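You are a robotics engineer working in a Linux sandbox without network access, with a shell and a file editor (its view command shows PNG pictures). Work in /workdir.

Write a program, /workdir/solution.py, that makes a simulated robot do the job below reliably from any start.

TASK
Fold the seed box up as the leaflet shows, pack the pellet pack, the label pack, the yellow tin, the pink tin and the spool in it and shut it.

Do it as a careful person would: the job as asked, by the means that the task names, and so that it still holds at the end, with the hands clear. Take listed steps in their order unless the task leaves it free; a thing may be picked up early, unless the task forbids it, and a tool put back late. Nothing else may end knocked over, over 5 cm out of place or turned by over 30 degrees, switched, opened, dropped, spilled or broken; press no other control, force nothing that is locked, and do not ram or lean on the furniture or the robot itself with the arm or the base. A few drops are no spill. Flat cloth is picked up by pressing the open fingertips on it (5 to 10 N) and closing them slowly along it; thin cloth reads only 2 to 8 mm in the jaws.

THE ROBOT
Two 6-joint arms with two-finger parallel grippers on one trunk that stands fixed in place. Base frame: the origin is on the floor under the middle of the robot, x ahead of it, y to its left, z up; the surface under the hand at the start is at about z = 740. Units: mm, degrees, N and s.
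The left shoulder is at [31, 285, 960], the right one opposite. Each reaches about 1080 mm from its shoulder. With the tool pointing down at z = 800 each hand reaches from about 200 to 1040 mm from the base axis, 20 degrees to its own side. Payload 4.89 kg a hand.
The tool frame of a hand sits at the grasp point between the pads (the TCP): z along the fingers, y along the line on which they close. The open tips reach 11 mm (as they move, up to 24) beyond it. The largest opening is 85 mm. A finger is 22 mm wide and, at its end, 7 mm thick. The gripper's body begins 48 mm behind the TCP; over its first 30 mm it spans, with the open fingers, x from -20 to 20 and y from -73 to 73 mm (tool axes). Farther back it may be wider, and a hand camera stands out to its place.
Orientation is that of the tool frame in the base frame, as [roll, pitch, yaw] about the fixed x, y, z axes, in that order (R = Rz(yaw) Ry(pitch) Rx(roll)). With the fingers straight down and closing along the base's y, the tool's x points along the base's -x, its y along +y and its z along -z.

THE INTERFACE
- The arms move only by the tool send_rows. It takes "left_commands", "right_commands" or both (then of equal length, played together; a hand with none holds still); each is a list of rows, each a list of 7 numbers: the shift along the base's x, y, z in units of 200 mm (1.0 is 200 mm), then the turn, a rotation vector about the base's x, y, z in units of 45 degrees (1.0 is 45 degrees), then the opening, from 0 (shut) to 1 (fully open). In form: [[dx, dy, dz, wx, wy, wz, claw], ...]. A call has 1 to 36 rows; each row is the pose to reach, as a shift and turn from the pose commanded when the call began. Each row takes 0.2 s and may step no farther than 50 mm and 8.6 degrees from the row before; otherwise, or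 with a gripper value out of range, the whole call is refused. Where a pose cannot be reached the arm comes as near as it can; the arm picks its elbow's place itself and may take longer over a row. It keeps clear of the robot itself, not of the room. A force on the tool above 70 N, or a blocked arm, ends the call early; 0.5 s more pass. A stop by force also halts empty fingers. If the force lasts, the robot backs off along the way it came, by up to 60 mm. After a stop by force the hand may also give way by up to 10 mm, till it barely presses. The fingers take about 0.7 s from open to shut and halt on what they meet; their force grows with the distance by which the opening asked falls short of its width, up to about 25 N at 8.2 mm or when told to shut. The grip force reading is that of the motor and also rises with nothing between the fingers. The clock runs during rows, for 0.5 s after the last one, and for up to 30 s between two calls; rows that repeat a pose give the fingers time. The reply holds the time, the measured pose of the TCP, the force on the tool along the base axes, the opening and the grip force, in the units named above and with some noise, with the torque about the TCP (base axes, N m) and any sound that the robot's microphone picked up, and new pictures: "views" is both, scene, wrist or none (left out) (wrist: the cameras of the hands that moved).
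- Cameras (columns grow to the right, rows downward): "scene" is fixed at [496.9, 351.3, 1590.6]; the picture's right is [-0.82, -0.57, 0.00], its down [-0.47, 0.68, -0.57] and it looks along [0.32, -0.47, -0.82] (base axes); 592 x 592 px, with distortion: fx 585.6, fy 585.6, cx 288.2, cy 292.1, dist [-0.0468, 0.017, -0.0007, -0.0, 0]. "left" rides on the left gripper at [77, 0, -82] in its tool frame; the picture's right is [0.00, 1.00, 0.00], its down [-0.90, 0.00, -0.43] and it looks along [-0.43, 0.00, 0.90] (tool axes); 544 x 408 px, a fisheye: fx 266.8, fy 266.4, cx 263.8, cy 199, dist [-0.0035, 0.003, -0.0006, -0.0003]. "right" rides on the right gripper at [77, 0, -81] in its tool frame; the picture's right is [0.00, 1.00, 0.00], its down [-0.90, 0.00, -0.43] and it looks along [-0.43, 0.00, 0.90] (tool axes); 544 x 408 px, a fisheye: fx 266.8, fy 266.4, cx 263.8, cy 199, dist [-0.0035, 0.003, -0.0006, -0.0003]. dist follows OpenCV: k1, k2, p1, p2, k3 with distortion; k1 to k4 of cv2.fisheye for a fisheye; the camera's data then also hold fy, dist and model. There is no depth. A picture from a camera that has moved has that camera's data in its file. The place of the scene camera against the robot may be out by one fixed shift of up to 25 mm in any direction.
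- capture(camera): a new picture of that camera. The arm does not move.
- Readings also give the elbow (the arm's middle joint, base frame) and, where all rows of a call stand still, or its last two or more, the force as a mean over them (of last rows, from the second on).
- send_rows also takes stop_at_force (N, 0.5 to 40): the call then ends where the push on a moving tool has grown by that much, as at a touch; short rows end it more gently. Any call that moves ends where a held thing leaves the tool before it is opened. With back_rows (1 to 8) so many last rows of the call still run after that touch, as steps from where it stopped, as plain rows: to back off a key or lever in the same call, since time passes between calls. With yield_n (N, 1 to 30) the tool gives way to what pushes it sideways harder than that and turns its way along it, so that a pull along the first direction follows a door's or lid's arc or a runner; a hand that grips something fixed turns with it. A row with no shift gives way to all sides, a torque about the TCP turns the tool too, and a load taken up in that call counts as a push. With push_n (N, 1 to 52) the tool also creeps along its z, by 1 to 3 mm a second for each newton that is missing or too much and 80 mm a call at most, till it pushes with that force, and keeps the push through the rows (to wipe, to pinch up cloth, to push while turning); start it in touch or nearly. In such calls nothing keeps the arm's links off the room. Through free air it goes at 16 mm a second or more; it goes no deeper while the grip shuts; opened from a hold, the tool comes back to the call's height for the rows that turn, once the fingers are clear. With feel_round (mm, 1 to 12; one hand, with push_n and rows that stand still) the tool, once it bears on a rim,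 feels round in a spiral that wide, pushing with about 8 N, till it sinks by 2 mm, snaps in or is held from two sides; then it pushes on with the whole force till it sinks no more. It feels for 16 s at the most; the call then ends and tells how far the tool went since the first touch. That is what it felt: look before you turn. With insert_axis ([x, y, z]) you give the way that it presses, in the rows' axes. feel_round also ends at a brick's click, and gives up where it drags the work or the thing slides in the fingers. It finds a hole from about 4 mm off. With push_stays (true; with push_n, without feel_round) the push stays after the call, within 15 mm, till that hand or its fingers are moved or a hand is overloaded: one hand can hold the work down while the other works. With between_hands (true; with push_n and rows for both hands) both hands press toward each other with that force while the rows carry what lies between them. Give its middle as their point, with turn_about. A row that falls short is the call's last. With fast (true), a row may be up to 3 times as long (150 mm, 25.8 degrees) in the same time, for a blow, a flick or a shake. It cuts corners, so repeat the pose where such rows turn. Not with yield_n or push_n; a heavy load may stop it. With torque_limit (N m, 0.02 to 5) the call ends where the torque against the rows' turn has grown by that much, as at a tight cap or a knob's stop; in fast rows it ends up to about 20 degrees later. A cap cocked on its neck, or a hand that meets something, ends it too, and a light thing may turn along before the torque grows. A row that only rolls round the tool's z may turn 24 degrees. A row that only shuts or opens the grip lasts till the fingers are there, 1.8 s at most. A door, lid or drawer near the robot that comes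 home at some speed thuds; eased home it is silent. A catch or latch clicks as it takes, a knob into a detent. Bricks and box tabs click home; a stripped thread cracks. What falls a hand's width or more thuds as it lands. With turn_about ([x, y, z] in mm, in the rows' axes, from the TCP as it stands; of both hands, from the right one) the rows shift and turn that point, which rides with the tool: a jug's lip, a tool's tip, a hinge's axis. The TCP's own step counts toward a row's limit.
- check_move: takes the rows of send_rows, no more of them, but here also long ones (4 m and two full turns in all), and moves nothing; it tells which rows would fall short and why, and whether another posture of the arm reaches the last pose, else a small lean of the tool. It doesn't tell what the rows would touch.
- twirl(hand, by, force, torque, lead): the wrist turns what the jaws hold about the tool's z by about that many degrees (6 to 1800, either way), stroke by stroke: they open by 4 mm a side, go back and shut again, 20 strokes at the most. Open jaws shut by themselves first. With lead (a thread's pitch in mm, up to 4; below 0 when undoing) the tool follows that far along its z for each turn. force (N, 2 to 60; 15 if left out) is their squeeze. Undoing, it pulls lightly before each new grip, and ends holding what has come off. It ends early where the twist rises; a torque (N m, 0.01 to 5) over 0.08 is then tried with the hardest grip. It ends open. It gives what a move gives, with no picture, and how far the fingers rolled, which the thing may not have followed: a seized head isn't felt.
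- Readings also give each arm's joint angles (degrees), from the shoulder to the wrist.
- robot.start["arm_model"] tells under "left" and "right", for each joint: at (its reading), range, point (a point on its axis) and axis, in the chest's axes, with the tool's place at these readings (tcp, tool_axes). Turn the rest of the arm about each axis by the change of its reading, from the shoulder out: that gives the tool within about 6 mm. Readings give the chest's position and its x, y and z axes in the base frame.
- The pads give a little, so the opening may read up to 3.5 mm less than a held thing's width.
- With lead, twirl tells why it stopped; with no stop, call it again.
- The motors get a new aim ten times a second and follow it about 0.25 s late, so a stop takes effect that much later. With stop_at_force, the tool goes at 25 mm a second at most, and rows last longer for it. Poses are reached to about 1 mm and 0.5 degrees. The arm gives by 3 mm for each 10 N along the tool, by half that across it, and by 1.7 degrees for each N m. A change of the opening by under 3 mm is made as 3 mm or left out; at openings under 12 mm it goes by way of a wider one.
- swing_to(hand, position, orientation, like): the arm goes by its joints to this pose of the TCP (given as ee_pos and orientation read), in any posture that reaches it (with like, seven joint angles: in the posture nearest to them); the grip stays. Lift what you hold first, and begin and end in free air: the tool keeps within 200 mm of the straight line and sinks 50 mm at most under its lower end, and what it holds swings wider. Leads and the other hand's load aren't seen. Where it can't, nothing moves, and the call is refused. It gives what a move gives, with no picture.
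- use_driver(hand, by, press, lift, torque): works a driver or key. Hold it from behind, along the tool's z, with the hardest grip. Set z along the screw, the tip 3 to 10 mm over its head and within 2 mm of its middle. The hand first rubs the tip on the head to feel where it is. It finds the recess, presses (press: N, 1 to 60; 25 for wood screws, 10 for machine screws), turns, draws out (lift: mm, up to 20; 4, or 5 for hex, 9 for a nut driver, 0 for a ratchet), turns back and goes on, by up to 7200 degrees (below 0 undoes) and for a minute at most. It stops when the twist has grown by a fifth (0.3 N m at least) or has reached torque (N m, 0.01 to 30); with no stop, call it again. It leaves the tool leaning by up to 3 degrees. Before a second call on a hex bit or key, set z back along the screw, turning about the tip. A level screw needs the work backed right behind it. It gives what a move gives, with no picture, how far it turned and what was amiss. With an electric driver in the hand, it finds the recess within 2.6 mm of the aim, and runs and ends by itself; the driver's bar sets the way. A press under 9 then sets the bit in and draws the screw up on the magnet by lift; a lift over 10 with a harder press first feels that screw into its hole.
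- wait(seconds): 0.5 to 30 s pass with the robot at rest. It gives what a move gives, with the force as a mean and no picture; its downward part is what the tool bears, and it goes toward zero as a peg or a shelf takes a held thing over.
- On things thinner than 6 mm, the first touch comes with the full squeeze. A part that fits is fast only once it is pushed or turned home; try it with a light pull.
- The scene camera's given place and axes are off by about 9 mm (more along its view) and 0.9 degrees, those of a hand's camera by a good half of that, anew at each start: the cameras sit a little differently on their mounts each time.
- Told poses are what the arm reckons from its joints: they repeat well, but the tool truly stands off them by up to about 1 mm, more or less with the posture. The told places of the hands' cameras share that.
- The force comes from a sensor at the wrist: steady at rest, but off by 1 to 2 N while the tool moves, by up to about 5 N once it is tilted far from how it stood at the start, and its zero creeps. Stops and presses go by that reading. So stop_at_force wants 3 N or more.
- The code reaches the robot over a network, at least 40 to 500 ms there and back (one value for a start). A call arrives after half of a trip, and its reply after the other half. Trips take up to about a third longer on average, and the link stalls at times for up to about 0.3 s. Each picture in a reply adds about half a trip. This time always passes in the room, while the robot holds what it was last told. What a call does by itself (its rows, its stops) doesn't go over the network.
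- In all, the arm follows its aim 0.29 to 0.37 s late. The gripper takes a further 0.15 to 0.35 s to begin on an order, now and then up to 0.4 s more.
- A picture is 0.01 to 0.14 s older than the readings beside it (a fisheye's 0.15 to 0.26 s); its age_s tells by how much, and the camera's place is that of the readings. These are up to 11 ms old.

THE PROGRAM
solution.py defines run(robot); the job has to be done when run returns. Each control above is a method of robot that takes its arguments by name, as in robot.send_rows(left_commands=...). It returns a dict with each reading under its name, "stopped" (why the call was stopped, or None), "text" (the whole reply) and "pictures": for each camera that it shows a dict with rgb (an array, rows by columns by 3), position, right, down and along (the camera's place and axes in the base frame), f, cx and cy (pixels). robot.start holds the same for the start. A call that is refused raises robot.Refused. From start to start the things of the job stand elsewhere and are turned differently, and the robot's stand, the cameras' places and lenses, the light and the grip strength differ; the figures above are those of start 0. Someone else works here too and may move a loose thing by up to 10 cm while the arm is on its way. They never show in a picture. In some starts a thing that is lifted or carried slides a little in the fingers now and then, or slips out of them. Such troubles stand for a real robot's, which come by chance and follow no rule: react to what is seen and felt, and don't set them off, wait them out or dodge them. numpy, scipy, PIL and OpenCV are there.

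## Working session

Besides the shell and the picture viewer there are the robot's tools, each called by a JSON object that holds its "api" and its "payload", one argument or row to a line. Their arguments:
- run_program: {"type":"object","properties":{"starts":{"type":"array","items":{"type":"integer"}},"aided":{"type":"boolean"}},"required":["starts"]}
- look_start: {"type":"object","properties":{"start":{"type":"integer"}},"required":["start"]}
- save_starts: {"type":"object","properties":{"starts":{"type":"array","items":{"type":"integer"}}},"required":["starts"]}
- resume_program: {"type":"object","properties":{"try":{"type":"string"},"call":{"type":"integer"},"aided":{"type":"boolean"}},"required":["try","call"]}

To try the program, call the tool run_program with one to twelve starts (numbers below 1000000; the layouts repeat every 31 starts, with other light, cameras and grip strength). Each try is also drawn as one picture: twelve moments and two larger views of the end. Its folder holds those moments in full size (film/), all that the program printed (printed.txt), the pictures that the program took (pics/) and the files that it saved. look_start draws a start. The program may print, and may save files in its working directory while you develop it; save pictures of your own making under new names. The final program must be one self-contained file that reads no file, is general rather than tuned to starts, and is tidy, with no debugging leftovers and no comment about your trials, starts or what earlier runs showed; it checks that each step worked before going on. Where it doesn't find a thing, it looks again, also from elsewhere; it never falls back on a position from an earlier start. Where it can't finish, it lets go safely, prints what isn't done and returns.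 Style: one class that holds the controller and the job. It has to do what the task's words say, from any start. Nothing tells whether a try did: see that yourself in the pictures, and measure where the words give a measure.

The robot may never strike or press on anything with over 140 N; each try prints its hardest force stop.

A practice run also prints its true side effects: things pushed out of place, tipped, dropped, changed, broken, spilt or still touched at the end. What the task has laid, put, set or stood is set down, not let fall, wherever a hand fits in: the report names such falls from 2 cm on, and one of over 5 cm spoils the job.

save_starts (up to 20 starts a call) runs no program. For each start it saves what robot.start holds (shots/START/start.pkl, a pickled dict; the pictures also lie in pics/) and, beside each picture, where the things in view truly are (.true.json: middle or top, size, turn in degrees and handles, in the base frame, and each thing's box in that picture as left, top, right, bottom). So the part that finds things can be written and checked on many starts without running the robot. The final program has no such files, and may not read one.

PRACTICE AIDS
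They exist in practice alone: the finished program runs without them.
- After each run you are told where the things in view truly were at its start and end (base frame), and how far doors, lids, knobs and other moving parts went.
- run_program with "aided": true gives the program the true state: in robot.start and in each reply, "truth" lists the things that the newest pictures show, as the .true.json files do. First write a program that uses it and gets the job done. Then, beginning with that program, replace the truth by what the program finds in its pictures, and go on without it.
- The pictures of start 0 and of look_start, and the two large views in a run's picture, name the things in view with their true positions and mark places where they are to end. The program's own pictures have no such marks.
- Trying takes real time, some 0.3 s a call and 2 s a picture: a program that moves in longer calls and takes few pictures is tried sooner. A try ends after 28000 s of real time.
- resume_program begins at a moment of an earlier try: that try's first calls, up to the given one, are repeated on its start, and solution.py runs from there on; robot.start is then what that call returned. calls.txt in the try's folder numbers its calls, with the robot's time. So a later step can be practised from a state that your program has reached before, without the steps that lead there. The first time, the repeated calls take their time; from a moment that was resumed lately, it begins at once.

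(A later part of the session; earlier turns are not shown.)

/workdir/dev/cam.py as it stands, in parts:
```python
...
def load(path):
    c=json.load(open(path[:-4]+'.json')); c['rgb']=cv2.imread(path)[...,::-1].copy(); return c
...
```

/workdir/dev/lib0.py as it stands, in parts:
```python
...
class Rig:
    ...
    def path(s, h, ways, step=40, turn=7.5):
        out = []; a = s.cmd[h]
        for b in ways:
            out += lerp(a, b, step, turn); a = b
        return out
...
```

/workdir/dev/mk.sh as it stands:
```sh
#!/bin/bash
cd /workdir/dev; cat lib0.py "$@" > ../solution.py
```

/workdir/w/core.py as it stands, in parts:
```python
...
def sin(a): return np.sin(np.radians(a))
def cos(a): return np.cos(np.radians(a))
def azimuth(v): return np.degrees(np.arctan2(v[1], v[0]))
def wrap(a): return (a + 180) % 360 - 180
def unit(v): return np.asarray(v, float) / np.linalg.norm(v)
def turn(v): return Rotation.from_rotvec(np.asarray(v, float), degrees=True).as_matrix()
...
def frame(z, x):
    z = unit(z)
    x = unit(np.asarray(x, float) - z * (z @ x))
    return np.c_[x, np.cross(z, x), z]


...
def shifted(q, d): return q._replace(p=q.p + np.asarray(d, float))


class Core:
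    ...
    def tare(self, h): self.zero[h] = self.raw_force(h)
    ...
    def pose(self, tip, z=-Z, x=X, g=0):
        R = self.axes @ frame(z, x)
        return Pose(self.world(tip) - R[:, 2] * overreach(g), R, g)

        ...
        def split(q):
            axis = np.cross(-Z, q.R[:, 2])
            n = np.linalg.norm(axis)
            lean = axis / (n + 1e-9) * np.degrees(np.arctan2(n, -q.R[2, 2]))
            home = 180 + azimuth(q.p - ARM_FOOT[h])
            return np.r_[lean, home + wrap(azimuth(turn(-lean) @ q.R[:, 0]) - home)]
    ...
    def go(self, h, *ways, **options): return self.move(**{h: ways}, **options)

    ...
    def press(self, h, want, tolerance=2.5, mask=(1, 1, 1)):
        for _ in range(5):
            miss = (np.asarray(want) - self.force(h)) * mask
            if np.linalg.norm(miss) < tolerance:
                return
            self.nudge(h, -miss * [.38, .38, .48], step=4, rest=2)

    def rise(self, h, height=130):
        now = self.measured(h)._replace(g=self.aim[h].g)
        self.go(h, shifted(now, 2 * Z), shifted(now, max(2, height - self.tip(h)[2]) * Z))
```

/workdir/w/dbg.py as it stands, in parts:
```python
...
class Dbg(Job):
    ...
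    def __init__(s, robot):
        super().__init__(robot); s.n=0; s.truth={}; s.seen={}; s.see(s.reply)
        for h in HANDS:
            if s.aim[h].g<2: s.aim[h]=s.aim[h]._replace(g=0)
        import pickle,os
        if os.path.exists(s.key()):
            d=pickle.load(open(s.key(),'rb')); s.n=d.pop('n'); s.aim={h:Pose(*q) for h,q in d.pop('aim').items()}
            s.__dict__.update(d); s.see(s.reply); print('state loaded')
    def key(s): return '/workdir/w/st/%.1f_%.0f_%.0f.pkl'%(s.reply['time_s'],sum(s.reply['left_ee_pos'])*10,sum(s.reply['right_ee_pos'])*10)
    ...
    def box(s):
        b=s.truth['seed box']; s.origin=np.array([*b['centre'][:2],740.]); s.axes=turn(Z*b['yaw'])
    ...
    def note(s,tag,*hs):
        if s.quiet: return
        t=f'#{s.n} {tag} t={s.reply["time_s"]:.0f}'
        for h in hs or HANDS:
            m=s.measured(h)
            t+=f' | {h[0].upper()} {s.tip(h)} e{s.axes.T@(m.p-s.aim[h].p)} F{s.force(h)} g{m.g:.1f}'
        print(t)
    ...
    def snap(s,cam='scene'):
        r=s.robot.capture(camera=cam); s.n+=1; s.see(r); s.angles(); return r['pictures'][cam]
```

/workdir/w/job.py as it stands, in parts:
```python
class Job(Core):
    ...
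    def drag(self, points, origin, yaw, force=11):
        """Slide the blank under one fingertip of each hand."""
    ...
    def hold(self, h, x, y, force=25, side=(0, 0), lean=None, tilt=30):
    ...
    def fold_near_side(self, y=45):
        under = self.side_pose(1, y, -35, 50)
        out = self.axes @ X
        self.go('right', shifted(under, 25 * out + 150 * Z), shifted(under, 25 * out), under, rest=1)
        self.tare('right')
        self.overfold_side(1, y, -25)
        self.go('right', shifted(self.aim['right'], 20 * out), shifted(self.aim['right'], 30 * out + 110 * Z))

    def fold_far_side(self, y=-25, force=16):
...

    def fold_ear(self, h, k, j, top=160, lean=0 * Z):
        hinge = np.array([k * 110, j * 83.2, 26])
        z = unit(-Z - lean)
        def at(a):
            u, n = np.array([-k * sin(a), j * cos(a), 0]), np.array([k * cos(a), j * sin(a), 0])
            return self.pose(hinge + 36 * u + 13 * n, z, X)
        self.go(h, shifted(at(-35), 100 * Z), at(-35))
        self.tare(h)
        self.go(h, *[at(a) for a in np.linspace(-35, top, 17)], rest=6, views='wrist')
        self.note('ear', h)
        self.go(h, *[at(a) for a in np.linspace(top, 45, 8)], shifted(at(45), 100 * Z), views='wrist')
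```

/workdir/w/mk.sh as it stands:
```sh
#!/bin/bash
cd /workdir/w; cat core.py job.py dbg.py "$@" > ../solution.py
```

{"api": "run_program", "payload": {
  "starts": [9],
  "aided": true
}}

```text
start 9: the program ran to its end; ended at 146 s after 49 calls; force stops 0; side effects: seed box is still touched; picture: runs/019_start9/film.png
truly, at the start (base frame, mm): seed box middle [752.0, -245.0, 741.0], turned 173.0 degrees; pellet pack middle [655.0, 28.0, 752.0], turned -159.0 degrees; seed box inside top [752.0, -247.0, 743.0], turned 173.0 degrees; label pack middle [860.0, 242.0, 750.0], turned 96.0 degrees; yellow tin middle [898.0, 75.0, 751.0], turned -42.0 degrees; pink tin middle [952.0, -24.0, 751.0], turned 1.0 degrees; spool middle [638.0, 169.0, 753.0], turned 156.0 degrees; seed box right back ear middle [612.0, -340.0, 741.0], turned to 0.0 degrees (shut 90.0, open 0.0); seed box right side middle [626.0, -229.0, 741.0], turned to 0.0 degrees (shut 90.0, open 0.0); seed box right lid wing middle [608.0, -451.0, 741.0], turned to 0.0 degrees (shut 90.0, open 0.0); seed box back wall middle [738.0, -356.0, 741.0], turned to -0.0 degrees (shut 90.0, open 0.0); seed box right front ear middle [640.0, -117.0, 741.0], turned to -0.0 degrees (shut 90.0, open 0.0); seed box lid middle [724.0, -462.0, 741.0], turned to 0.0 degrees (shut 90.0, open 0.0); seed box front wall middle [766.0, -134.0, 741.0], turned to -0.0 degrees (shut 90.0, open 0.0); seed box lid flap middle [712.0, -564.0, 741.0], turned to 0.0 degrees (shut 90.0, open 0.0); seed box wall top middle [770.0, -105.0, 741.0], turned to -0.0 degrees (shut 90.0, open 0.0)
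truly, at the end (base frame, mm): seed box middle [671.0, -282.0, 741.0], turned 175.0 degrees; pellet pack middle [655.0, 28.0, 752.0], turned -159.0 degrees; seed box inside top [671.0, -284.0, 743.0], turned 175.0 degrees; label pack middle [860.0, 242.0, 750.0], turned 96.0 degrees; yellow tin middle [898.0, 75.0, 751.0], turned -42.0 degrees; pink tin middle [952.0, -24.0, 751.0], turned 1.0 degrees; spool middle [638.0, 169.0, 753.0], turned 156.0 degrees; seed box back wall middle [661.0, -394.0, 741.0], turned to 0.0 degrees (shut 90.0, open 0.0); seed box right back ear middle [578.0, -362.0, 776.0], turned to 80.6 degrees (shut 90.0, open 0.0); seed box left back ear middle [749.0, -371.0, 776.0], turned to 93.4 degrees (shut 90.0, open 0.0); seed box right side middle [560.0, -272.0, 765.0], turned to 67.6 degrees (shut 90.0, open 0.0); seed box right front ear middle [594.0, -191.0, 776.0], turned to 88.2 degrees (shut 90.0, open 0.0); seed box left side middle [782.0, -292.0, 765.0], turned to 66.6 degrees (shut 90.0, open 0.0); seed box front wall middle [681.0, -170.0, 742.0], turned to 0.0 degrees (shut 90.0, open 0.0); seed box left front ear middle [763.0, -202.0, 776.0], turned to 80.8 degrees (shut 90.0, open 0.0); seed box wall top middle [683.0, -141.0, 742.0], turned to 0.1 degrees (shut 90.0, open 0.0)
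truly, parts that move: seed box right back ear turns from 90 (shut) to 0 (open) degrees: 0 at the start, 0 to 148.2 on the way, 80.6 at the end; seed box right side turns from 90 (shut) to 0 (open) degrees: 0 at the start, 0 to 129.6 on the way, 67.6 at the end; seed box right lid wing turns from 90 (shut) to 0 (open) degrees: 0 at the start, 0 to 0.1 on the way, 0.1 at the end; seed box back wall turns from 90 (shut) to 0 (open) degrees: -0 at the start, -0 to -0 on the way, 0 at the end; seed box right front ear turns from 90 (shut) to 0 (open) degrees: -0 at the start, -0 to 161.7 on the way, 88.2 at the end; seed box lid turns from 90 (shut) to 0 (open) degrees: 0 at the start, 0 to 0 on the way, 0 at the end; seed box front wall turns from 90 (shut) to 0 (open) degrees: -0 at the start, -0 to 0.1 on the way, 0 at the end; seed box lid flap turns from 90 (shut) to 0 (open) degrees: 0 at the start, 0 to 0 on the way, 0 at the end
#2 down t=6 | L [   0.2 -115.     6.5] e[0.3 0.1 5.7] F[ 1.6 -1.   9. ] g0.0 | R [ -0.1 220.3   2.8] e[-0.1  0.3  5.8] F[ 2.7 -0.3 11.9] g0.0
#3 drag t=11 | L [104.2 -63.4   6.3] e[-2.  -0.8  5.5] F[-3.  -2.3  8.5] g0.0 | R [ 57.6 268.4   2.8] e[-2.  -0.8  5.8] F[-4.3 -4.1 11.9] g0.0
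      ('box', [674.0, -279.0, 742.0], 179.0, 0)
#10 hold t=25 | L [  9.8 -24.4   8.2] e[-2.4  1.2 14.9] F[-2.8  0.3 24.2] g0.0
#12 over t=35 | R [90.6 45.5 31.3] e[1.2 0.4 0.9] F[2.4 1.  3.2] g0.0
#14 over t=42 | R [90.4 45.3 31.5] e[1.  0.3 1.1] F[1.2 0.8 3.5] g0.0
#20 table t=56 | R [-171.1  -24.7    0.1] e[-0.4  0.3  1.6] F[0.7 0.1 2.9] g0.0
#21 edge t=58 | R [-163.7  -24.5    0.2] e[-3.7  0.5  1.7] F[-9.8 -0.8  0.9] g0.0
#22 pressed t=59 | L [  9.5 -24.4   8.1] e[ 1.   2.2 19.6] F[ 8.1 -0.6 34.2] g0.0 | R [-163.7  -24.5    0.3] e[-5.9  0.8  2.3] F[-16.8   0.6   1.2] g0.0
#23 arc t=62 | L [  9.6 -24.4   8.1] e[ 1.1  2.2 19.6] F[ 7.6 -0.3 33.6] g0.0 | R [-136.6  -24.7   46.3] e[-3.9  0.6  5.5] F[-8.1  0.3  7.3] g0.0
#25 over t=72 | R [-90.7  24.5  31. ] e[-1.2 -0.5  0.6] F[-4.4 -0.   0.7] g0.0
#27 over t=79 | R [-90.8  25.5  31.3] e[-1.2  0.5  0.9] F[-3.8 -0.1  0.6] g0.0
     LFE=148 LS=70 RS=74 ('box', [669.0, -286.0, 741.0], 173.0, 0)
#33 ear t=94 | R [-85.9 -53.   26.3] e[-0.4  0.8  0.3] F[ 0.7 -1.4 -0.3] g0.0
     LFE=81 LS=69 RS=74 ('box', [669.0, -286.0, 741.0], 173.0, 0)
     LBE=170 LFE=81 LS=67 RS=74 ('box', [671.0, -282.0, 741.0], 175.0, 0)
#36 ear t=105 | R [-86.1  54.3  26.4] e[-0.6  0.5  0.4] F[ 1.1  0.4 -0.3] g0.0
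     LBE=93 LFE=81 LS=67 RS=74 ('box', [671.0, -282.0, 741.0], 175.0, 0)
     LFE=81 LS=67 RBE=148 RS=69 ('box', [671.0, -282.0, 741.0], 175.0, 0)
#39 ear t=116 | R [85.2 54.7 26.2] e[-0.3  0.9  0.2] F[-0.3  0.9 -0.5] g0.0
     LFE=81 LS=67 RBE=81 RS=69 ('box', [671.0, -282.0, 741.0], 175.0, 0)
#45 hold t=132 | R [10.  31.4  8.3] e[-1.7  1.8  7.9] F[ 0.1  0.3 19.3] g0.0
     LBE=93 LS=67 RBE=81 RFE=162 RS=68 ('box', [671.0, -282.0, 741.0], 175.0, 0)
#47 ear t=142 | L [ 85.7 -53.6  26.2] e[0.3 0.2 0.2] F[-0.4 -0.4  0.5] g0.0
     LBE=93 LFE=81 LS=67 RBE=81 RFE=88 RS=68 ('box', [671.0, -282.0, 741.0], 175.0, 0)
     LBE=93 LFE=81 LS=67 RBE=81 RFE=88 RS=68 ('box', [671.0, -282.0, 741.0], 175.0, 0)
```

View /workdir/runs/019_start9/film.png

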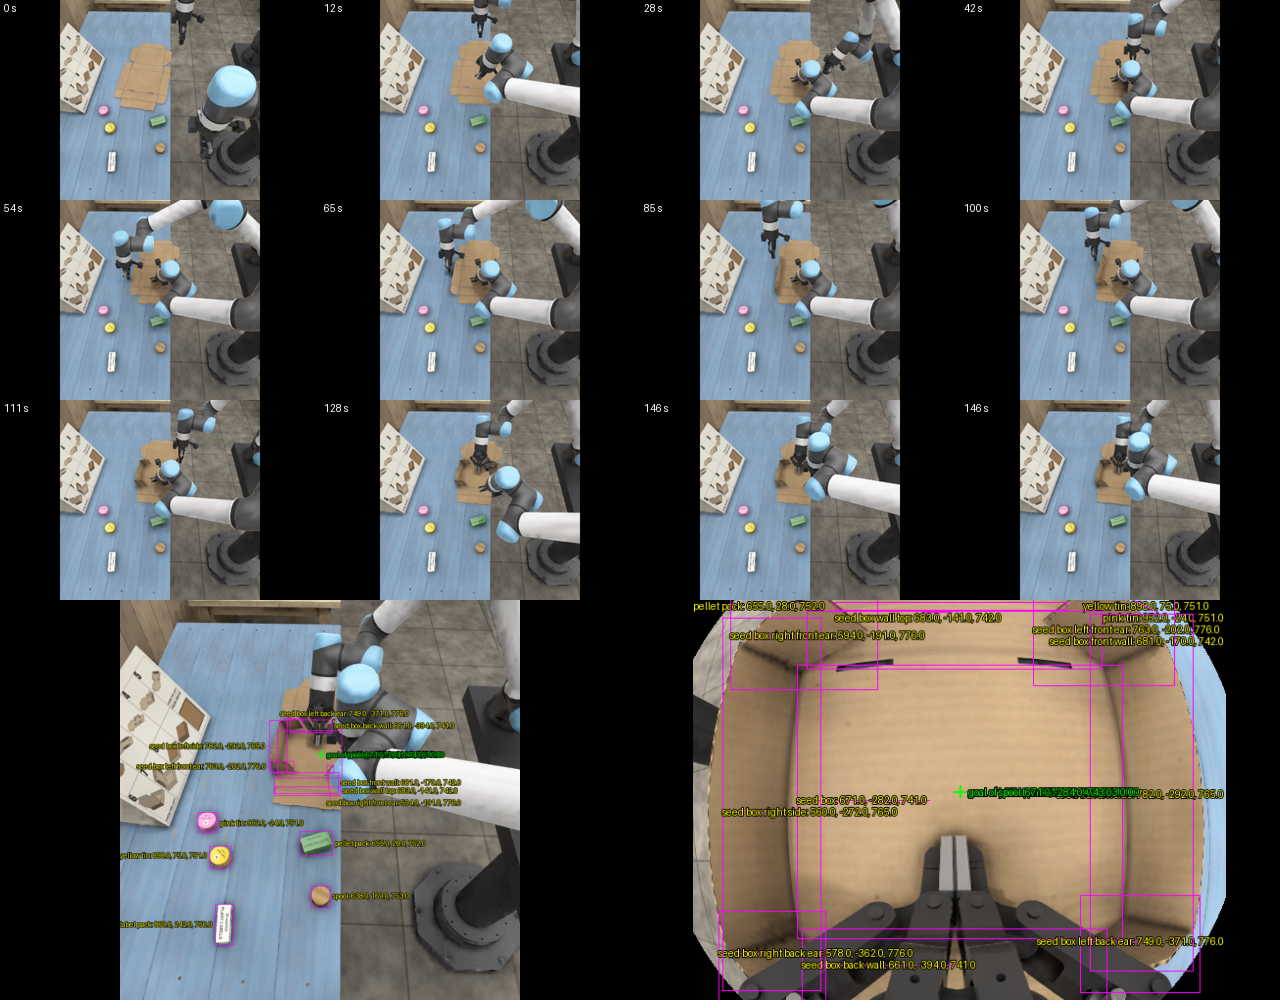

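```bash
cd /workdir; ls runs/019_start9/pics runs/019_start9/film | head -70 | tr '\n' ' '; ls w/st | wc -l
```

```text
runs/019_start9/film: 00_0s.png 01_12s.png 02_28s.png 03_42s.png 04_54s.png 05_65s.png 06_85s.png 07_100s.png 08_111s.png 09_128s.png 10_146s.png 11_146s.png  runs/019_start9/pics: 000_left.json 000_left.png 000_right.json 000_right.png 000_scene.json 000_scene.png 007_left.json 007_left.png 046_right.json 046_right.png 048_right.json 048_right.png 051_right.json 051_right.png 053_right.json 053_right.png 056_right.json 056_right.png 057_right.json 057_right.png 067_left.json 067_left.png 068_left.json 068_left.png 070_scene.json 070_scene.png 47
```

```bash
cd /workdir/w; sed -n 28,34p ../runs/019_start9/calls.txt; cat > t.py <<'E'
def run(robot):
    s=Dbg(robot); s.snap('left'); s.box(); s.note('0')
    h='right';k=j=-1
    hinge = np.array([k * 110, j * 83.2, 26]); z = unit(-Z - np.array([-.1,.1,0]))
    def at(a):
        u, n = np.array([-k * sin(a), j * cos(a), 0]), np.array([k * cos(a), j * sin(a), 0])
        return s.pose(hinge + 36 * u + 13 * n, z, X)
    s.go(h, shifted(at(-35), 100 * Z), at(-35),rest=2); s.tare(h)
    for a in range(-15,160,15):
        s.go(h,at(a-7),at(a),rest=2,views='wrist'); s.note(a,h)
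E
./mk.sh t.py
```

```text
28 81.6 s send_rows
29 83.2 s send_rows
30 84.8 s send_rows
31 86.2 s send_rows
32 88.4 s send_rows
33 93.8 s send_rows
34 96.9 s send_rows
```

{"api": "resume_program", "payload": {
  "try": "019_start9",
  "call": 31,
  "aided": true
}}

```text
start 9: the program ran to its end; ended at 109 s after 14 calls; force stops 0; side effects: seed box is still touched; seed box left front ear is still touched; picture: runs/020_start9/film.png
truly, at the start (base frame, mm): seed box middle [752.0, -245.0, 741.0], turned 173.0 degrees; pellet pack middle [655.0, 28.0, 752.0], turned -159.0 degrees; seed box inside top [752.0, -247.0, 743.0], turned 173.0 degrees; label pack middle [860.0, 242.0, 750.0], turned 96.0 degrees; yellow tin middle [898.0, 75.0, 751.0], turned -42.0 degrees; pink tin middle [952.0, -24.0, 751.0], turned 1.0 degrees; spool middle [638.0, 169.0, 753.0], turned 156.0 degrees; seed box right back ear middle [612.0, -340.0, 741.0], turned to 0.0 degrees (shut 90.0, open 0.0); seed box right side middle [626.0, -229.0, 741.0], turned to 0.0 degrees (shut 90.0, open 0.0); seed box right lid wing middle [608.0, -451.0, 741.0], turned to 0.0 degrees (shut 90.0, open 0.0); seed box back wall middle [738.0, -356.0, 741.0], turned to -0.0 degrees (shut 90.0, open 0.0); seed box right front ear middle [640.0, -117.0, 741.0], turned to -0.0 degrees (shut 90.0, open 0.0); seed box lid middle [724.0, -462.0, 741.0], turned to 0.0 degrees (shut 90.0, open 0.0); seed box front wall middle [766.0, -134.0, 741.0], turned to -0.0 degrees (shut 90.0, open 0.0); seed box lid flap middle [712.0, -564.0, 741.0], turned to 0.0 degrees (shut 90.0, open 0.0); seed box wall top middle [770.0, -105.0, 741.0], turned to -0.0 degrees (shut 90.0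, open 0.0)
truly, at the end (base frame, mm): seed box middle [674.0, -279.0, 741.0], turned 179.0 degrees; pellet pack middle [655.0, 28.0, 752.0], turned -159.0 degrees; seed box inside top [674.0, -281.0, 743.0], turned 179.0 degrees; label pack middle [860.0, 242.0, 750.0], turned 96.0 degrees; yellow tin middle [898.0, 75.0, 751.0], turned -42.0 degrees; pink tin middle [952.0, -24.0, 751.0], turned 1.0 degrees; spool middle [638.0, 169.0, 753.0], turned 156.0 degrees; seed box left front ear middle [773.0, -224.0, 770.0], turned to 152.5 degrees (shut 90.0, open 0.0); seed box left side middle [784.0, -282.0, 766.0], turned to 70.9 degrees (shut 90.0, open 0.0); seed box front wall middle [677.0, -167.0, 741.0], turned to -0.0 degrees (shut 90.0, open 0.0); seed box right side middle [566.0, -276.0, 766.0], turned to 74.7 degrees (shut 90.0, open 0.0); seed box wall top middle [678.0, -138.0, 742.0], turned to 0.1 degrees (shut 90.0, open 0.0); seed box right front ear middle [569.0, -164.0, 766.0], turned to 0.0 degrees (shut 90.0, open 0.0); seed box inner wall middle [678.0, -110.0, 742.0], turned to -0.0 degrees (shut 90.0, open 0.0); seed box back wall middle [671.0, -391.0, 741.0], turned to 0.0 degrees (shut 90.0, open 0.0); seed box left back ear middle [781.0, -393.0, 766.0], turned to 0.0 degrees (shut 90.0, open 0.0)
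truly, parts that move: seed box right back ear turns from 90 (shut) to 0 (open) degrees: 0 at the start, 0 to 0 on the way, 0 at the end; seed box right side turns from 90 (shut) to 0 (open) degrees: 0 at the start, 0 to 129.6 on the way, 74.7 at the end; seed box right lid wing turns from 90 (shut) to 0 (open) degrees: 0 at the start, 0 to 0.1 on the way, 0.1 at the end; seed box back wall turns from 90 (shut) to 0 (open) degrees: -0 at the start, -0 to -0 on the way, 0 at the end; seed box right front ear turns from 90 (shut) to 0 (open) degrees: -0 at the start, -0 to -0 on the way, 0 at the end; seed box lid turns from 90 (shut) to 0 (open) degrees: 0 at the start, 0 to 0 on the way, 0 at the end; seed box front wall turns from 90 (shut) to 0 (open) degrees: -0 at the start, -0 to -0 on the way, -0 at the end; seed box lid flap turns from 90 (shut) to 0 (open) degrees: 0 at the start, 0 to 0 on the way, 0 at the end
     LS=74 RS=75 ('box', [674.0, -279.0, 741.0], 179.0, 0)
#1 0 t=86 | L [  9.1 -24.3   8.1] e[0. 0. 0.] F[-0.9  1.  19.6] g0.0 | R [-134.8   26.4  129.5] e[0. 0. 0.] F[-0.2 -0.2 -0.8] g0.0
     LS=74 RS=75 ('box', [674.0, -279.0, 741.0], 179.0, 0)
#3 -15 t=91 | R [-132.1 -114.7   26.1] e[-0.2 -0.   0.1] F[ 0.2  0.3 -0. ] g0.0
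     LFE=5 LS=74 RS=75 ('box', [674.0, -279.0, 741.0], 179.0, 0)
#4 0 t=92 | R [-123.3 -119.6   26.3] e[-0.3 -0.4  0.3] F[-0.6  0.2 -0.1] g0.0
     LFE=8 LS=83 RS=75 ('box', [674.0, -279.0, 741.0], 179.0, 0)
#5 15 t=94 | R [-113.3 -122.    25.8] e[-0.1 -0.7 -0.2] F[-1.2 -0.1 -0.4] g0.0
     LFE=22 LS=86 RS=75 ('box', [674.0, -279.0, 741.0], 179.0, 0)
#6 30 t=96 | R [-103.7 -121.3   26.4] e[-0.4 -0.4  0.4] F[-1.5  0.2  0. ] g0.0
     LFE=39 LS=89 RS=75 ('box', [674.0, -279.0, 741.0], 179.0, 0)
#7 45 t=97 | R [ -94.1 -117.8   26.5] e[-0.4  0.1  0.5] F[-1.3 -1.4 -1.1] g0.0
     LFE=57 LS=90 RS=75 ('box', [674.0, -279.0, 741.0], 179.0, 0)
#8 60 t=99 | R [ -86.2 -112.8   26.6] e[-0.9 -0.3  0.6] F[-1.1 -0.8 -0.6] g0.0
     LFE=77 LS=92 RS=75 ('box', [674.0, -279.0, 741.0], 179.0, 0)
#9 75 t=101 | R [ -79.6 -105.7   26.5] e[-1.  -0.6  0.5] F[-0.9 -1.2  0.1] g0.0
     LFE=100 LS=91 RS=75 ('box', [674.0, -279.0, 741.0], 179.0, 0)
#10 90 t=102 | R [-74.7 -96.6  26.3] e[-0.7 -0.3  0.3] F[-0.6 -2.2 -0.4] g0.0
     LFE=118 LS=84 RS=75 ('box', [674.0, -279.0, 741.0], 179.0, 0)
#11 105 t=104 | R [-72.5 -86.9  26.5] e[-0.7 -0.5  0.5] F[-0.1 -1.7  0.6] g0.0
     LFE=132 LS=84 RS=75 ('box', [674.0, -279.0, 741.0], 179.0, 0)
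#12 120 t=106 | R [-72.7 -77.   26.9] e[-0.4 -0.6  0.9] F[ 0.1 -1.3  0.7] g0.0
     LFE=147 LS=83 RS=75 ('box', [674.0, -279.0, 741.0], 179.0, 0)
#13 135 t=108 | R [-76.1 -67.   26.6] e[-0.7 -0.1  0.6] F[-0.1 -1.2  1.3] g0.0
     LFE=152 LS=71 RS=75 ('box', [674.0, -279.0, 741.0], 179.0, 0)
#14 150 t=109 | R [-81.4 -58.6  26. ] e[-0.6 -0.2  0. ] F[ 1.6 -2.8  0.4] g0.0
```

```bash
cd /workdir/w; ls st | sort -n | sed -n 28,34p; python3 - <<'E'
s=open('dbg.py').read()
s=s.replace("""        if os.path.exists(s.key()):
            d=pickle.load(open(s.key(),'rb'));""","""        import glob
        val=lambda f: np.array(list(map(float,os.path.basename(f)[:-4].split('_'))))
        near=[f for f in glob.glob('/workdir/w/st/*.pkl') if s.reply['time_s']>1 and (abs(val(f)-val(s.key()))<[.6,8,8]).all()]
        if near:
            d=pickle.load(open(max(near,key=os.path.getmtime),'rb'));""")
open('dbg.py','w').write(s)
s=open('job.py').read()
i=s.index('    def fold_ear')
s=s[:i]+'''    def fold_ear(self, h, k, j, top=150):
        z = unit([-.18 * k, -.15 if h == 'right' else .15, -1])
        def at(a):
            u, n = np.array([-k * sin(a), j * cos(a), 0]), np.array([k * cos(a), j * sin(a), 0])
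            return self.pose([k * 107, j * 83.2, 17 + a / 15] + 44 * u + 13 * n, z, X)
        self.go(h, shifted(at(-25), 100 * Z), at(-25))
        self.tare(h)
        self.go(h, *map(at, np.linspace(-25, top, 22)), rest=6)
        self.note('ear', h)
        self.go(h, *map(at, np.linspace(top, 45, 8)), shifted(at(45), 100 * Z))

    def roll_front(self):
        h = 'left'
        def at(x, y, z, tilt, g=0, lean=0):
            """(y, z): middle of the inner finger's tip"""
            R = turn([lean, 0, 0]) @ frame([-sin(tilt), 0, -cos(tilt)], X)
            return self.pose(np.array([x, y, z]) - Y * cos(lean) * (g / 2) - Z * sin(lean) * (g / 2), R[:, 2], R[:, 0], g)
        def raising(a, x=84):
            return at(x, -86.6 - 82 * cos(a) - 9 * sin(a), 1.5 + 82 * sin(a) - 8 * cos(a), np.interp(a, [30, 90], [40, 20]))
        out = self.axes @ X
        under = raising(-10)
        self.go(h, shifted(under, 55 * out + 140 * Z), shifted(under, 55 * out), under, rest=1)
        self.tare(h)
        for a0,a1 in ((-10,30),(30,60),(60,90)):
            self.go(h, *map(raising, np.linspace(a0, a1, 7)), views='wrist'); self.note(f'raise{a1}', h)
        def over(a):
            return at(np.interp(a, [90, 150], [84, 55]), -83 - 32 * cos(a) - 9 * sin(a), 53 + 32 * sin(a) - 4 * cos(a), 20)
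        for a0,a1 in ((90,120),(120,150),(150,180)):
            self.go(h, *map(over, np.linspace(a0, a1, 4)), views='wrist'); self.note(f'over{a1}', h)
'''
open('job.py','w').write(s)
E
cat > t.py <<'E'
def run(robot):
    s=Dbg(robot); s.snap('right'); s.box(); s.note('0')
    s.roll_front(); s.snap('right')
E
./mk.sh t.py
```

```text
83.2_11861_13891.pkl
84.8_11860_13875.pkl
86.2_11860_13875.pkl
88.4_11860_14303.pkl
89.1_11861_14310.pkl
90.7_11861_14313.pkl
92.4_11861_14279.pkl
```

{"api": "resume_program", "payload": {
  "try": "019_start9",
  "call": 48,
  "aided": true
}}

```text
start 9: the program crashed; ended at 149 s after 2 calls; force stops 1, the hardest at 119 N; side effects: seed box is still touched; picture: runs/021_start9/film.png
truly, at the start (base frame, mm): seed box middle [752.0, -245.0, 741.0], turned 173.0 degrees; pellet pack middle [655.0, 28.0, 752.0], turned -159.0 degrees; seed box inside top [752.0, -247.0, 743.0], turned 173.0 degrees; label pack middle [860.0, 242.0, 750.0], turned 96.0 degrees; yellow tin middle [898.0, 75.0, 751.0], turned -42.0 degrees; pink tin middle [952.0, -24.0, 751.0], turned 1.0 degrees; spool middle [638.0, 169.0, 753.0], turned 156.0 degrees; seed box right back ear middle [612.0, -340.0, 741.0], turned to 0.0 degrees (shut 90.0, open 0.0); seed box right side middle [626.0, -229.0, 741.0], turned to 0.0 degrees (shut 90.0, open 0.0); seed box right lid wing middle [608.0, -451.0, 741.0], turned to 0.0 degrees (shut 90.0, open 0.0); seed box back wall middle [738.0, -356.0, 741.0], turned to -0.0 degrees (shut 90.0, open 0.0); seed box right front ear middle [640.0, -117.0, 741.0], turned to -0.0 degrees (shut 90.0, open 0.0); seed box lid middle [724.0, -462.0, 741.0], turned to 0.0 degrees (shut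 90.0, open 0.0); seed box front wall middle [766.0, -134.0, 741.0], turned to -0.0 degrees (shut 90.0, open 0.0); seed box lid flap middle [712.0, -564.0, 741.0], turned to 0.0 degrees (shut 90.0, open 0.0); seed box wall top middle [770.0, -105.0, 741.0], turned to -0.0 degrees (shut 90.0, open 0.0)
truly, at the end (base frame, mm): seed box middle [671.0, -282.0, 741.0], turned 175.0 degrees; pellet pack middle [655.0, 28.0, 752.0], turned -159.0 degrees; seed box inside top [671.0, -284.0, 743.0], turned 175.0 degrees; label pack middle [860.0, 242.0, 750.0], turned 96.0 degrees; yellow tin middle [898.0, 75.0, 751.0], turned -42.0 degrees; pink tin middle [952.0, -24.0, 751.0], turned 1.0 degrees; spool middle [638.0, 169.0, 753.0], turned 156.0 degrees; seed box back wall middle [661.0, -394.0, 741.0], turned to 0.0 degrees (shut 90.0, open 0.0); seed box right back ear middle [578.0, -362.0, 776.0], turned to 80.5 degrees (shut 90.0, open 0.0); seed box right front ear middle [594.0, -191.0, 776.0], turned to 88.2 degrees (shut 90.0, open 0.0); seed box left back ear middle [749.0, -371.0, 776.0], turned to 93.3 degrees (shut 90.0, open 0.0); seed box right side middle [560.0, -272.0, 765.0], turned to 67.6 degrees (shut 90.0, open 0.0); seed box inner wall middle [686.0, -113.0, 742.0], turned to -0.0 degrees (shut 90.0, open 0.0); seed box wall top middle [683.0, -141.0, 742.0], turned to 0.1 degrees (shut 90.0, open 0.0); seed box left side middle [782.0, -292.0, 765.0], turned to 66.6 degrees (shut 90.0, open 0.0); seed box front wall middle [681.0, -170.0, 742.0], turned to 0.0 degrees (shut 90.0, open 0.0)
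truly, parts that move: seed box right back ear turns from 90 (shut) to 0 (open) degrees: 0 at the start, 0 to 148.2 on the way, 80.5 at the end; seed box right side turns from 90 (shut) to 0 (open) degrees: 0 at the start, 0 to 74.7 on the way, 67.6 at the end; seed box right lid wing turns from 90 (shut) to 0 (open) degrees: 0 at the start, 0 to 0.1 on the way, 0.1 at the end; seed box back wall turns from 90 (shut) to 0 (open) degrees: -0 at the start, -0 to -0 on the way, 0 at the end; seed box right front ear turns from 90 (shut) to 0 (open) degrees: -0 at the start, -0 to 161.7 on the way, 88.2 at the end; seed box lid turns from 90 (shut) to 0 (open) degrees: 0 at the start, 0 to 0 on the way, 0 at the end; seed box front wall turns from 90 (shut) to 0 (open) degrees: -0 at the start, -0 to 0.1 on the way, 0 at the end; seed box lid flap turns from 90 (shut) to 0 (open) degrees: 0 at the start, 0 to 0 on the way, 0 at the end
state loaded
     LBE=93 LFE=81 LS=67 RBE=81 RFE=88 RS=68 ('box', [671.0, -282.0, 741.0], 175.0, 0)
#49 0 t=146 | L [  98.8 -113.7  125.3] e[-0.2  0.6 -0.7] F[ 0.3 -0.4  0.1] g0.0 | R [ 5.2 28.4  8.1] e[-1.7  1.4  7.7] F[ 0.  -0.  19.7] g0.0
#50 >> stops so far: 1, the hardest at 119 N stopped in row 13 (left hand): the force on the tool passed 
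Traceback (most recent call last):
  File "solution.py", line 283, in run
    s.roll_front(); s.snap('right')
    ~~~~~~~~~~~~^^
  File "solution.py", line 227, in roll_front
    self.go(h, shifted(under, 55 * out + 140 * Z), shifted(under, 55 * out), under, rest=1)
    ~~~~~~~^^^^^^^^^^^^^^^^^^^^^^^^^^^^^^^^^^^^^^^^^^^^^^^^^^^^^^^^^^^^^^^^^^^^^^^^^^^^^^^^
  File "solution.py", line 110, in go
    def go(self, h, *ways, **options): return self.move(**{h: ways}, **options)
                                              ~~~~~~~~~^^^^^^^^^^^^^^^^^^^^^^^^
  File "solution.py", line 253, in move
    try: return super().move(**kw)
                ~~~~~~~~~~~~^^^^^^
  File "solution.py", line 103, in move
    raise RuntimeError('the arm was stopped: ' + (self.reply['stopped'] or 'out of reach'))
RuntimeError: the arm was stopped: stopped in row 13 (left hand): the force on the tool passed its limit at 119 N (the readings are from after the stop); the commanded pose is now the measured one
```

```bash
cd /workdir/w; python3 - <<'E'
s=open('job.py').read()
s=s.replace("""        def raising(a, x=84):
            return at(x, ""","""        def raising(a):
            return at(np.interp(a, [0, 15], [96, 84]), """)
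s=s.replace("""shifted(under, 55 * out + 140 * Z), shifted(under, 55 * out), under, rest=1)
        self.tare(h)
        for a0""","""shifted(under, 30 * out + 140 * Z), shifted(under, 30 * out), rest=1)
        self.tare(h)
        self.go(h, under, step=8, rest=1); self.note('under', h)
        for a0""")
open('job.py','w').write(s)
E
cat > t.py <<'E'
def run(robot):
    s=Dbg(robot); s.quiet=True
    if 'seed box' not in s.truth: s.snap()
    s.box(); goal=np.array([663,-280,740.])
    for i in range(2):
        s.drag({'left':np.array([0,-115.,0]),'right':np.array([0,220.,0])},goal+.15*(goal-s.origin),180+.2*wrap(180-azimuth(s.axes[:,0])),force=12)
        s.snap('left'); s.box()
        if np.linalg.norm(s.origin-goal)<4: break
    s.go('right',shifted(s.aim['right'],[-100,0,50]))
    s.hold('left',10,-25,side=(-2,0))
    s.fold_near_side()
    s.press('left',[8,0,34])
    s.fold_far_side()
    s.press('left',[0,0,25])
    s.fold_ear('right',-1,-1)
    s.fold_ear('right',-1,1)
    s.fold_ear('right',1,1); s.snap('left')
    s.rise('left'); s.go('left',shifted(s.aim['left'],[-50,150,0]))
    s.hold('right',10,30,force=25)
    s.fold_ear('left',1,-1); s.snap('right'); s.box(); s.quiet=False
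    s.roll_front(); s.snap('right')
E
./mk.sh t.py
```

```text
(no output)
```

{"api": "run_program", "payload": {
  "starts": [9],
  "aided": true
}}

```text
start 9: the program ran to its end; ended at 172 s after 64 calls; force stops 0; side effects: seed box is still touched; seed box inner is still touched; picture: runs/022_start9/film.png
truly, at the start (base frame, mm): seed box middle [752.0, -245.0, 741.0], turned 173.0 degrees; pellet pack middle [655.0, 28.0, 752.0], turned -159.0 degrees; seed box inside top [752.0, -247.0, 743.0], turned 173.0 degrees; label pack middle [860.0, 242.0, 750.0], turned 96.0 degrees; yellow tin middle [898.0, 75.0, 751.0], turned -42.0 degrees; pink tin middle [952.0, -24.0, 751.0], turned 1.0 degrees; spool middle [638.0, 169.0, 753.0], turned 156.0 degrees; seed box right back ear middle [612.0, -340.0, 741.0], turned to 0.0 degrees (shut 90.0, open 0.0); seed box right side middle [626.0, -229.0, 741.0], turned to 0.0 degrees (shut 90.0, open 0.0); seed box right lid wing middle [608.0, -451.0, 741.0], turned to 0.0 degrees (shut 90.0, open 0.0); seed box back wall middle [738.0, -356.0, 741.0], turned to -0.0 degrees (shut 90.0, open 0.0); seed box right front ear middle [640.0, -117.0, 741.0], turned to -0.0 degrees (shut 90.0, open 0.0); seed box lid middle [724.0, -462.0, 741.0], turned to 0.0 degrees (shut 90.0, open 0.0); seed box front wall middle [766.0, -134.0, 741.0], turned to -0.0 degrees (shut 90.0, open 0.0); seed box lid flap middle [712.0, -564.0, 741.0], turned to 0.0 degrees (shut 90.0, open 0.0); seed box wall top middle [770.0, -105.0, 741.0], turned to -0.0 degrees (shut 90.0, open 0.0)
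truly, at the end (base frame, mm): seed box middle [667.0, -280.0, 741.0], turned 176.0 degrees; pellet pack middle [655.0, 28.0, 752.0], turned -159.0 degrees; seed box inside top [667.0, -281.0, 743.0], turned 176.0 degrees; label pack middle [860.0, 242.0, 750.0], turned 96.0 degrees; yellow tin middle [898.0, 75.0, 751.0], turned -42.0 degrees; pink tin middle [952.0, -24.0, 751.0], turned 1.0 degrees; spool middle [638.0, 169.0, 753.0], turned 156.0 degrees; seed box right front ear middle [569.0, -215.0, 771.0], turned to 150.9 degrees (shut 90.0, open 0.0); seed box inner wall middle [670.0, -242.0, 800.0], turned to 11.8 degrees (shut 90.0, open 0.0); seed box back wall middle [659.0, -392.0, 741.0], turned to 0.0 degrees (shut 90.0, open 0.0); seed box wall top middle [672.0, -215.0, 791.0], turned to 38.8 degrees (shut 90.0, open 0.0); seed box right side middle [553.0, -271.0, 763.0], turned to 58.9 degrees (shut 90.0, open 0.0); seed box right back ear middle [570.0, -362.0, 778.0], turned to 78.4 degrees (shut 90.0, open 0.0); seed box front wall middle [673.0, -203.0, 765.0], turned to 111.7 degrees (shut 90.0, open 0.0); seed box left side middle [788.0, -288.0, 758.0], turned to 40.5 degrees (shut 90.0, open 0.0); seed box left back ear middle [780.0, -400.0, 757.0], turned to -1.5 degrees (shut 90.0, open 0.0)
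truly, parts that move: seed box right back ear turns from 90 (shut) to 0 (open) degrees: 0 at the start, 0 to 145.1 on the way, 78.4 at the end; seed box right side turns from 90 (shut) to 0 (open) degrees: 0 at the start, 0 to 127.7 on the way, 58.9 at the end; seed box right lid wing turns from 90 (shut) to 0 (open) degrees: 0 at the start, 0 to 0.1 on the way, 0.1 at the end; seed box back wall turns from 90 (shut) to 0 (open) degrees: -0 at the start, -0 to -0 on the way, 0 at the end; seed box right front ear turns from 90 (shut) to 0 (open) degrees: -0 at the start, -0 to 152.8 on the way, 150.9 at the end; seed box lid turns from 90 (shut) to 0 (open) degrees: 0 at the start, 0 to 0 on the way, 0 at the end; seed box front wall turns from 90 (shut) to 0 (open) degrees: -0 at the start, -0 to 111.7 on the way, 111.7 at the end; seed box lid flap turns from 90 (shut) to 0 (open) degrees: 0 at the start, 0 to 0 on the way, 0 at the end
      ('box', [669.0, -279.0, 742.0], 179.0, 0)
      ('box', [665.0, -280.0, 742.0], 179.0, 0)
     LFE=74 LS=37 RBE=78 RS=69 ('box', [664.0, -279.0, 741.0], 178.0, 0)
     LBE=-2 LS=37 RBE=78 RFE=81 RS=69 ('box', [664.0, -279.0, 741.0], 178.0, 0)
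#57 under t=160 | L [  95.8 -165.4  -20.4] e[-0.3  0.4  0.3] F[ 0.3 -0.2 -0.3] g0.0
     FW=37 IW=3 LBE=-2 LS=37 RBE=78 RFE=81 RS=69 WT=5 ('box', [667.0, -280.0, 741.0], 176.0, 0)
#58 raise30 t=162 | L [  84.9 -162.5   33.3] e[ 0.7 -0.4 -2.1] F[ 3.4 -0.9 -3.1] g0.0
     FW=66 IW=4 LBE=-2 LS=37 RBE=78 RFE=81 RS=69 WT=5 ('box', [667.0, -280.0, 741.0], 176.0, 0)
#59 raise60 t=164 | L [  83.9 -136.1   68.2] e[-0.  -0.8 -0.4] F[ 1.6 -1.9 -1.1] g0.0
     FW=90 IW=5 LBE=-2 LS=37 RBE=78 RFE=92 RS=69 WT=6 ('box', [667.0, -280.0, 741.0], 176.0, 0)
#60 raise90 t=167 | L [ 83.8 -96.1  83.1] e[-0.1 -0.4 -0.4] F[ 0.2 -3.  -0.5] g0.0
     FW=101 IW=7 LBE=-2 LS=38 RBE=78 RFE=126 RS=67 WT=9 ('box', [667.0, -280.0, 741.0], 176.0, 0)
#61 over120 t=168 | L [ 70.  -75.3  83.5] e[ 0.5 -0.4  0.7] F[ 1.9 -3.2  2. ] g0.0
     FW=108 IW=10 LBE=-2 LS=40 RBE=78 RFE=153 RS=65 WT=14 ('box', [667.0, -280.0, 741.0], 176.0, 0)
#62 over150 t=170 | L [ 55.2 -60.3  74.4] e[ 0.2 -0.4  1.9] F[ 4.1 -5.1  3.8] g0.0
     FW=112 IW=12 LBE=-2 LS=40 RBE=78 RFE=152 RS=60 WT=39 ('box', [667.0, -280.0, 741.0], 176.0, 0)
#63 over180 t=172 | L [ 55.  -49.9  62.1] e[0.  1.  5.1] F[2.  0.1 8.8] g0.0
     FW=112 IW=12 LBE=-2 LS=40 RBE=78 RFE=151 RS=59 WT=39 ('box', [667.0, -280.0, 741.0], 176.0, 0)
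```

```bash
cd /workdir/w; python3 - <<'E'
s=open('job.py').read()
i=s.index('    def fold_ear')
s=s[:i]+'''    def fold_ear(self, h, k, j, top=112):
        z = unit([-.18 * k, -.15 if h == 'right' else .15, -1])
        def at(a):
            u, n = np.array([-k * sin(a), j * cos(a), 0]), np.array([k * cos(a), j * sin(a), 0])
            return self.pose([k * 107, j * 83.2, 17 + a / 15] + 44 * u + 13 * n, z, X)
        outside = self.pose([k * 160, j * 120, 16], z, X)
        self.go(h, shifted(outside, 100 * Z), outside)
        self.tare(h)
        self.go(h, *map(at, np.linspace(-15, top, 17)), rest=4, step=15)
        self.note('ear', h)
        self.go(h, *map(at, np.linspace(top, 35, 7)), shifted(at(35), 100 * Z))

    def front_pose(self, x, y, z, tilt, g=0, lean=0):
        """(y, z): tip of the inner pad"""
        R = turn([lean, 0, 0]) @ frame([-sin(tilt), 0, -cos(tilt)], X)
        return self.pose(np.array([x, y, z]) - (Y * cos(lean) + Z * sin(lean)) * g / 2, R[:, 2], R[:, 0], g)

    def hook_front(self, hinge, radius, top):
        h = 'left'
        def at(a):
            z = 1.5 + radius * sin(a) - 8 * cos(a)
            x = np.interp(z, [-8, 10], [96, 84]) if a < 90 else 84
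            return self.front_pose(x, hinge - radius * cos(a) - 9 * sin(a), z, np.interp(a, [30, 90], [40, 20]))
        first = -np.degrees(14 / radius)
        under = at(first)
        out = 30 * self.axes @ X
        self.go(h, shifted(under, out + 140 * Z), shifted(under, out), rest=1)
        self.tare(h)
        self.go(h, under, step=8, rest=1); self.note('under', h)
        self.go(h, *map(at, np.linspace(first, top, 20)), rest=5, views='wrist'); self.note('hooked', h)
        self.go(h, *map(at, np.linspace(top, 25, 8)), shifted(at(25), out), shifted(at(25), out + 110 * Z), views='wrist')

    def roll_front(self):
        h = 'left'
        at = lambda y, z, g, lean: self.front_pose(55, y, z, 15, g, lean)
        self.go(h, at(-160, 140, 37, 25), at(-160, 62, 37, 25))
        self.tare(h)
        for w in [(-125, 70, 37, 25), (-100, 76, 37, 25), (-78, 73, 37, 25), (-62, 66, 37, 25), (-53, 56, 37, 22),
                  (-52, 46, 37, 15), (-54, 36, 35, 8), (-60, 27, 28, 3), (-68, 21, 20, 0), (-74, 19, 14, 0), (-79, 19, 9, 0), (-83, 19, 0, 0)]:
            self.go(h, at(*w), step=8, rest=2, views='wrist'); self.note(w, h)
'''
open('job.py','w').write(s)
E
cat > t.py <<'E'
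def run(robot):
    s=Dbg(robot); s.quiet=True
    s.fold_far_side(); s.snap('left')
    s.press('left',[0,0,25])
    s.fold_ear('right',-1,-1)
    s.fold_ear('right',-1,1)
    s.fold_ear('right',1,1); s.snap('left')
    s.rise('left'); s.go('left',shifted(s.aim['left'],[-50,150,0]))
    s.hold('right',10,30,force=25)
    s.fold_ear('left',1,-1); s.snap('right'); s.box(); s.quiet=False
    s.rise('right',50)
    s.hold('right',-10,-116,force=32)
    s.hook_front(-141,34,120); s.box()
    s.rise('right',50)
    s.hold('right',10,30,force=28)
    s.hook_front(-86.6,38,85); s.box()
    s.roll_front(); s.snap('right')
E
./mk.sh t.py; sed -n 14,30p ../runs/022_start9/calls.txt | tr '\n' ';'
```

```text
14 30.9 s send_rows;15 32.2 s send_rows;16 35.2 s send_rows;17 42.0 s send_rows;18 44.9 s send_rows;19 49.7 s send_rows;20 52.7 s send_rows;21 55.2 s send_rows;22 56.8 s send_rows;23 58.1 s send_rows;24 61.7 s send_rows;25 63.5 s send_rows;26 65.5 s send_rows;27 66.9 s send_rows;28 70.1 s send_rows;29 72.3 s send_rows;30 78.3 s send_rows;
```

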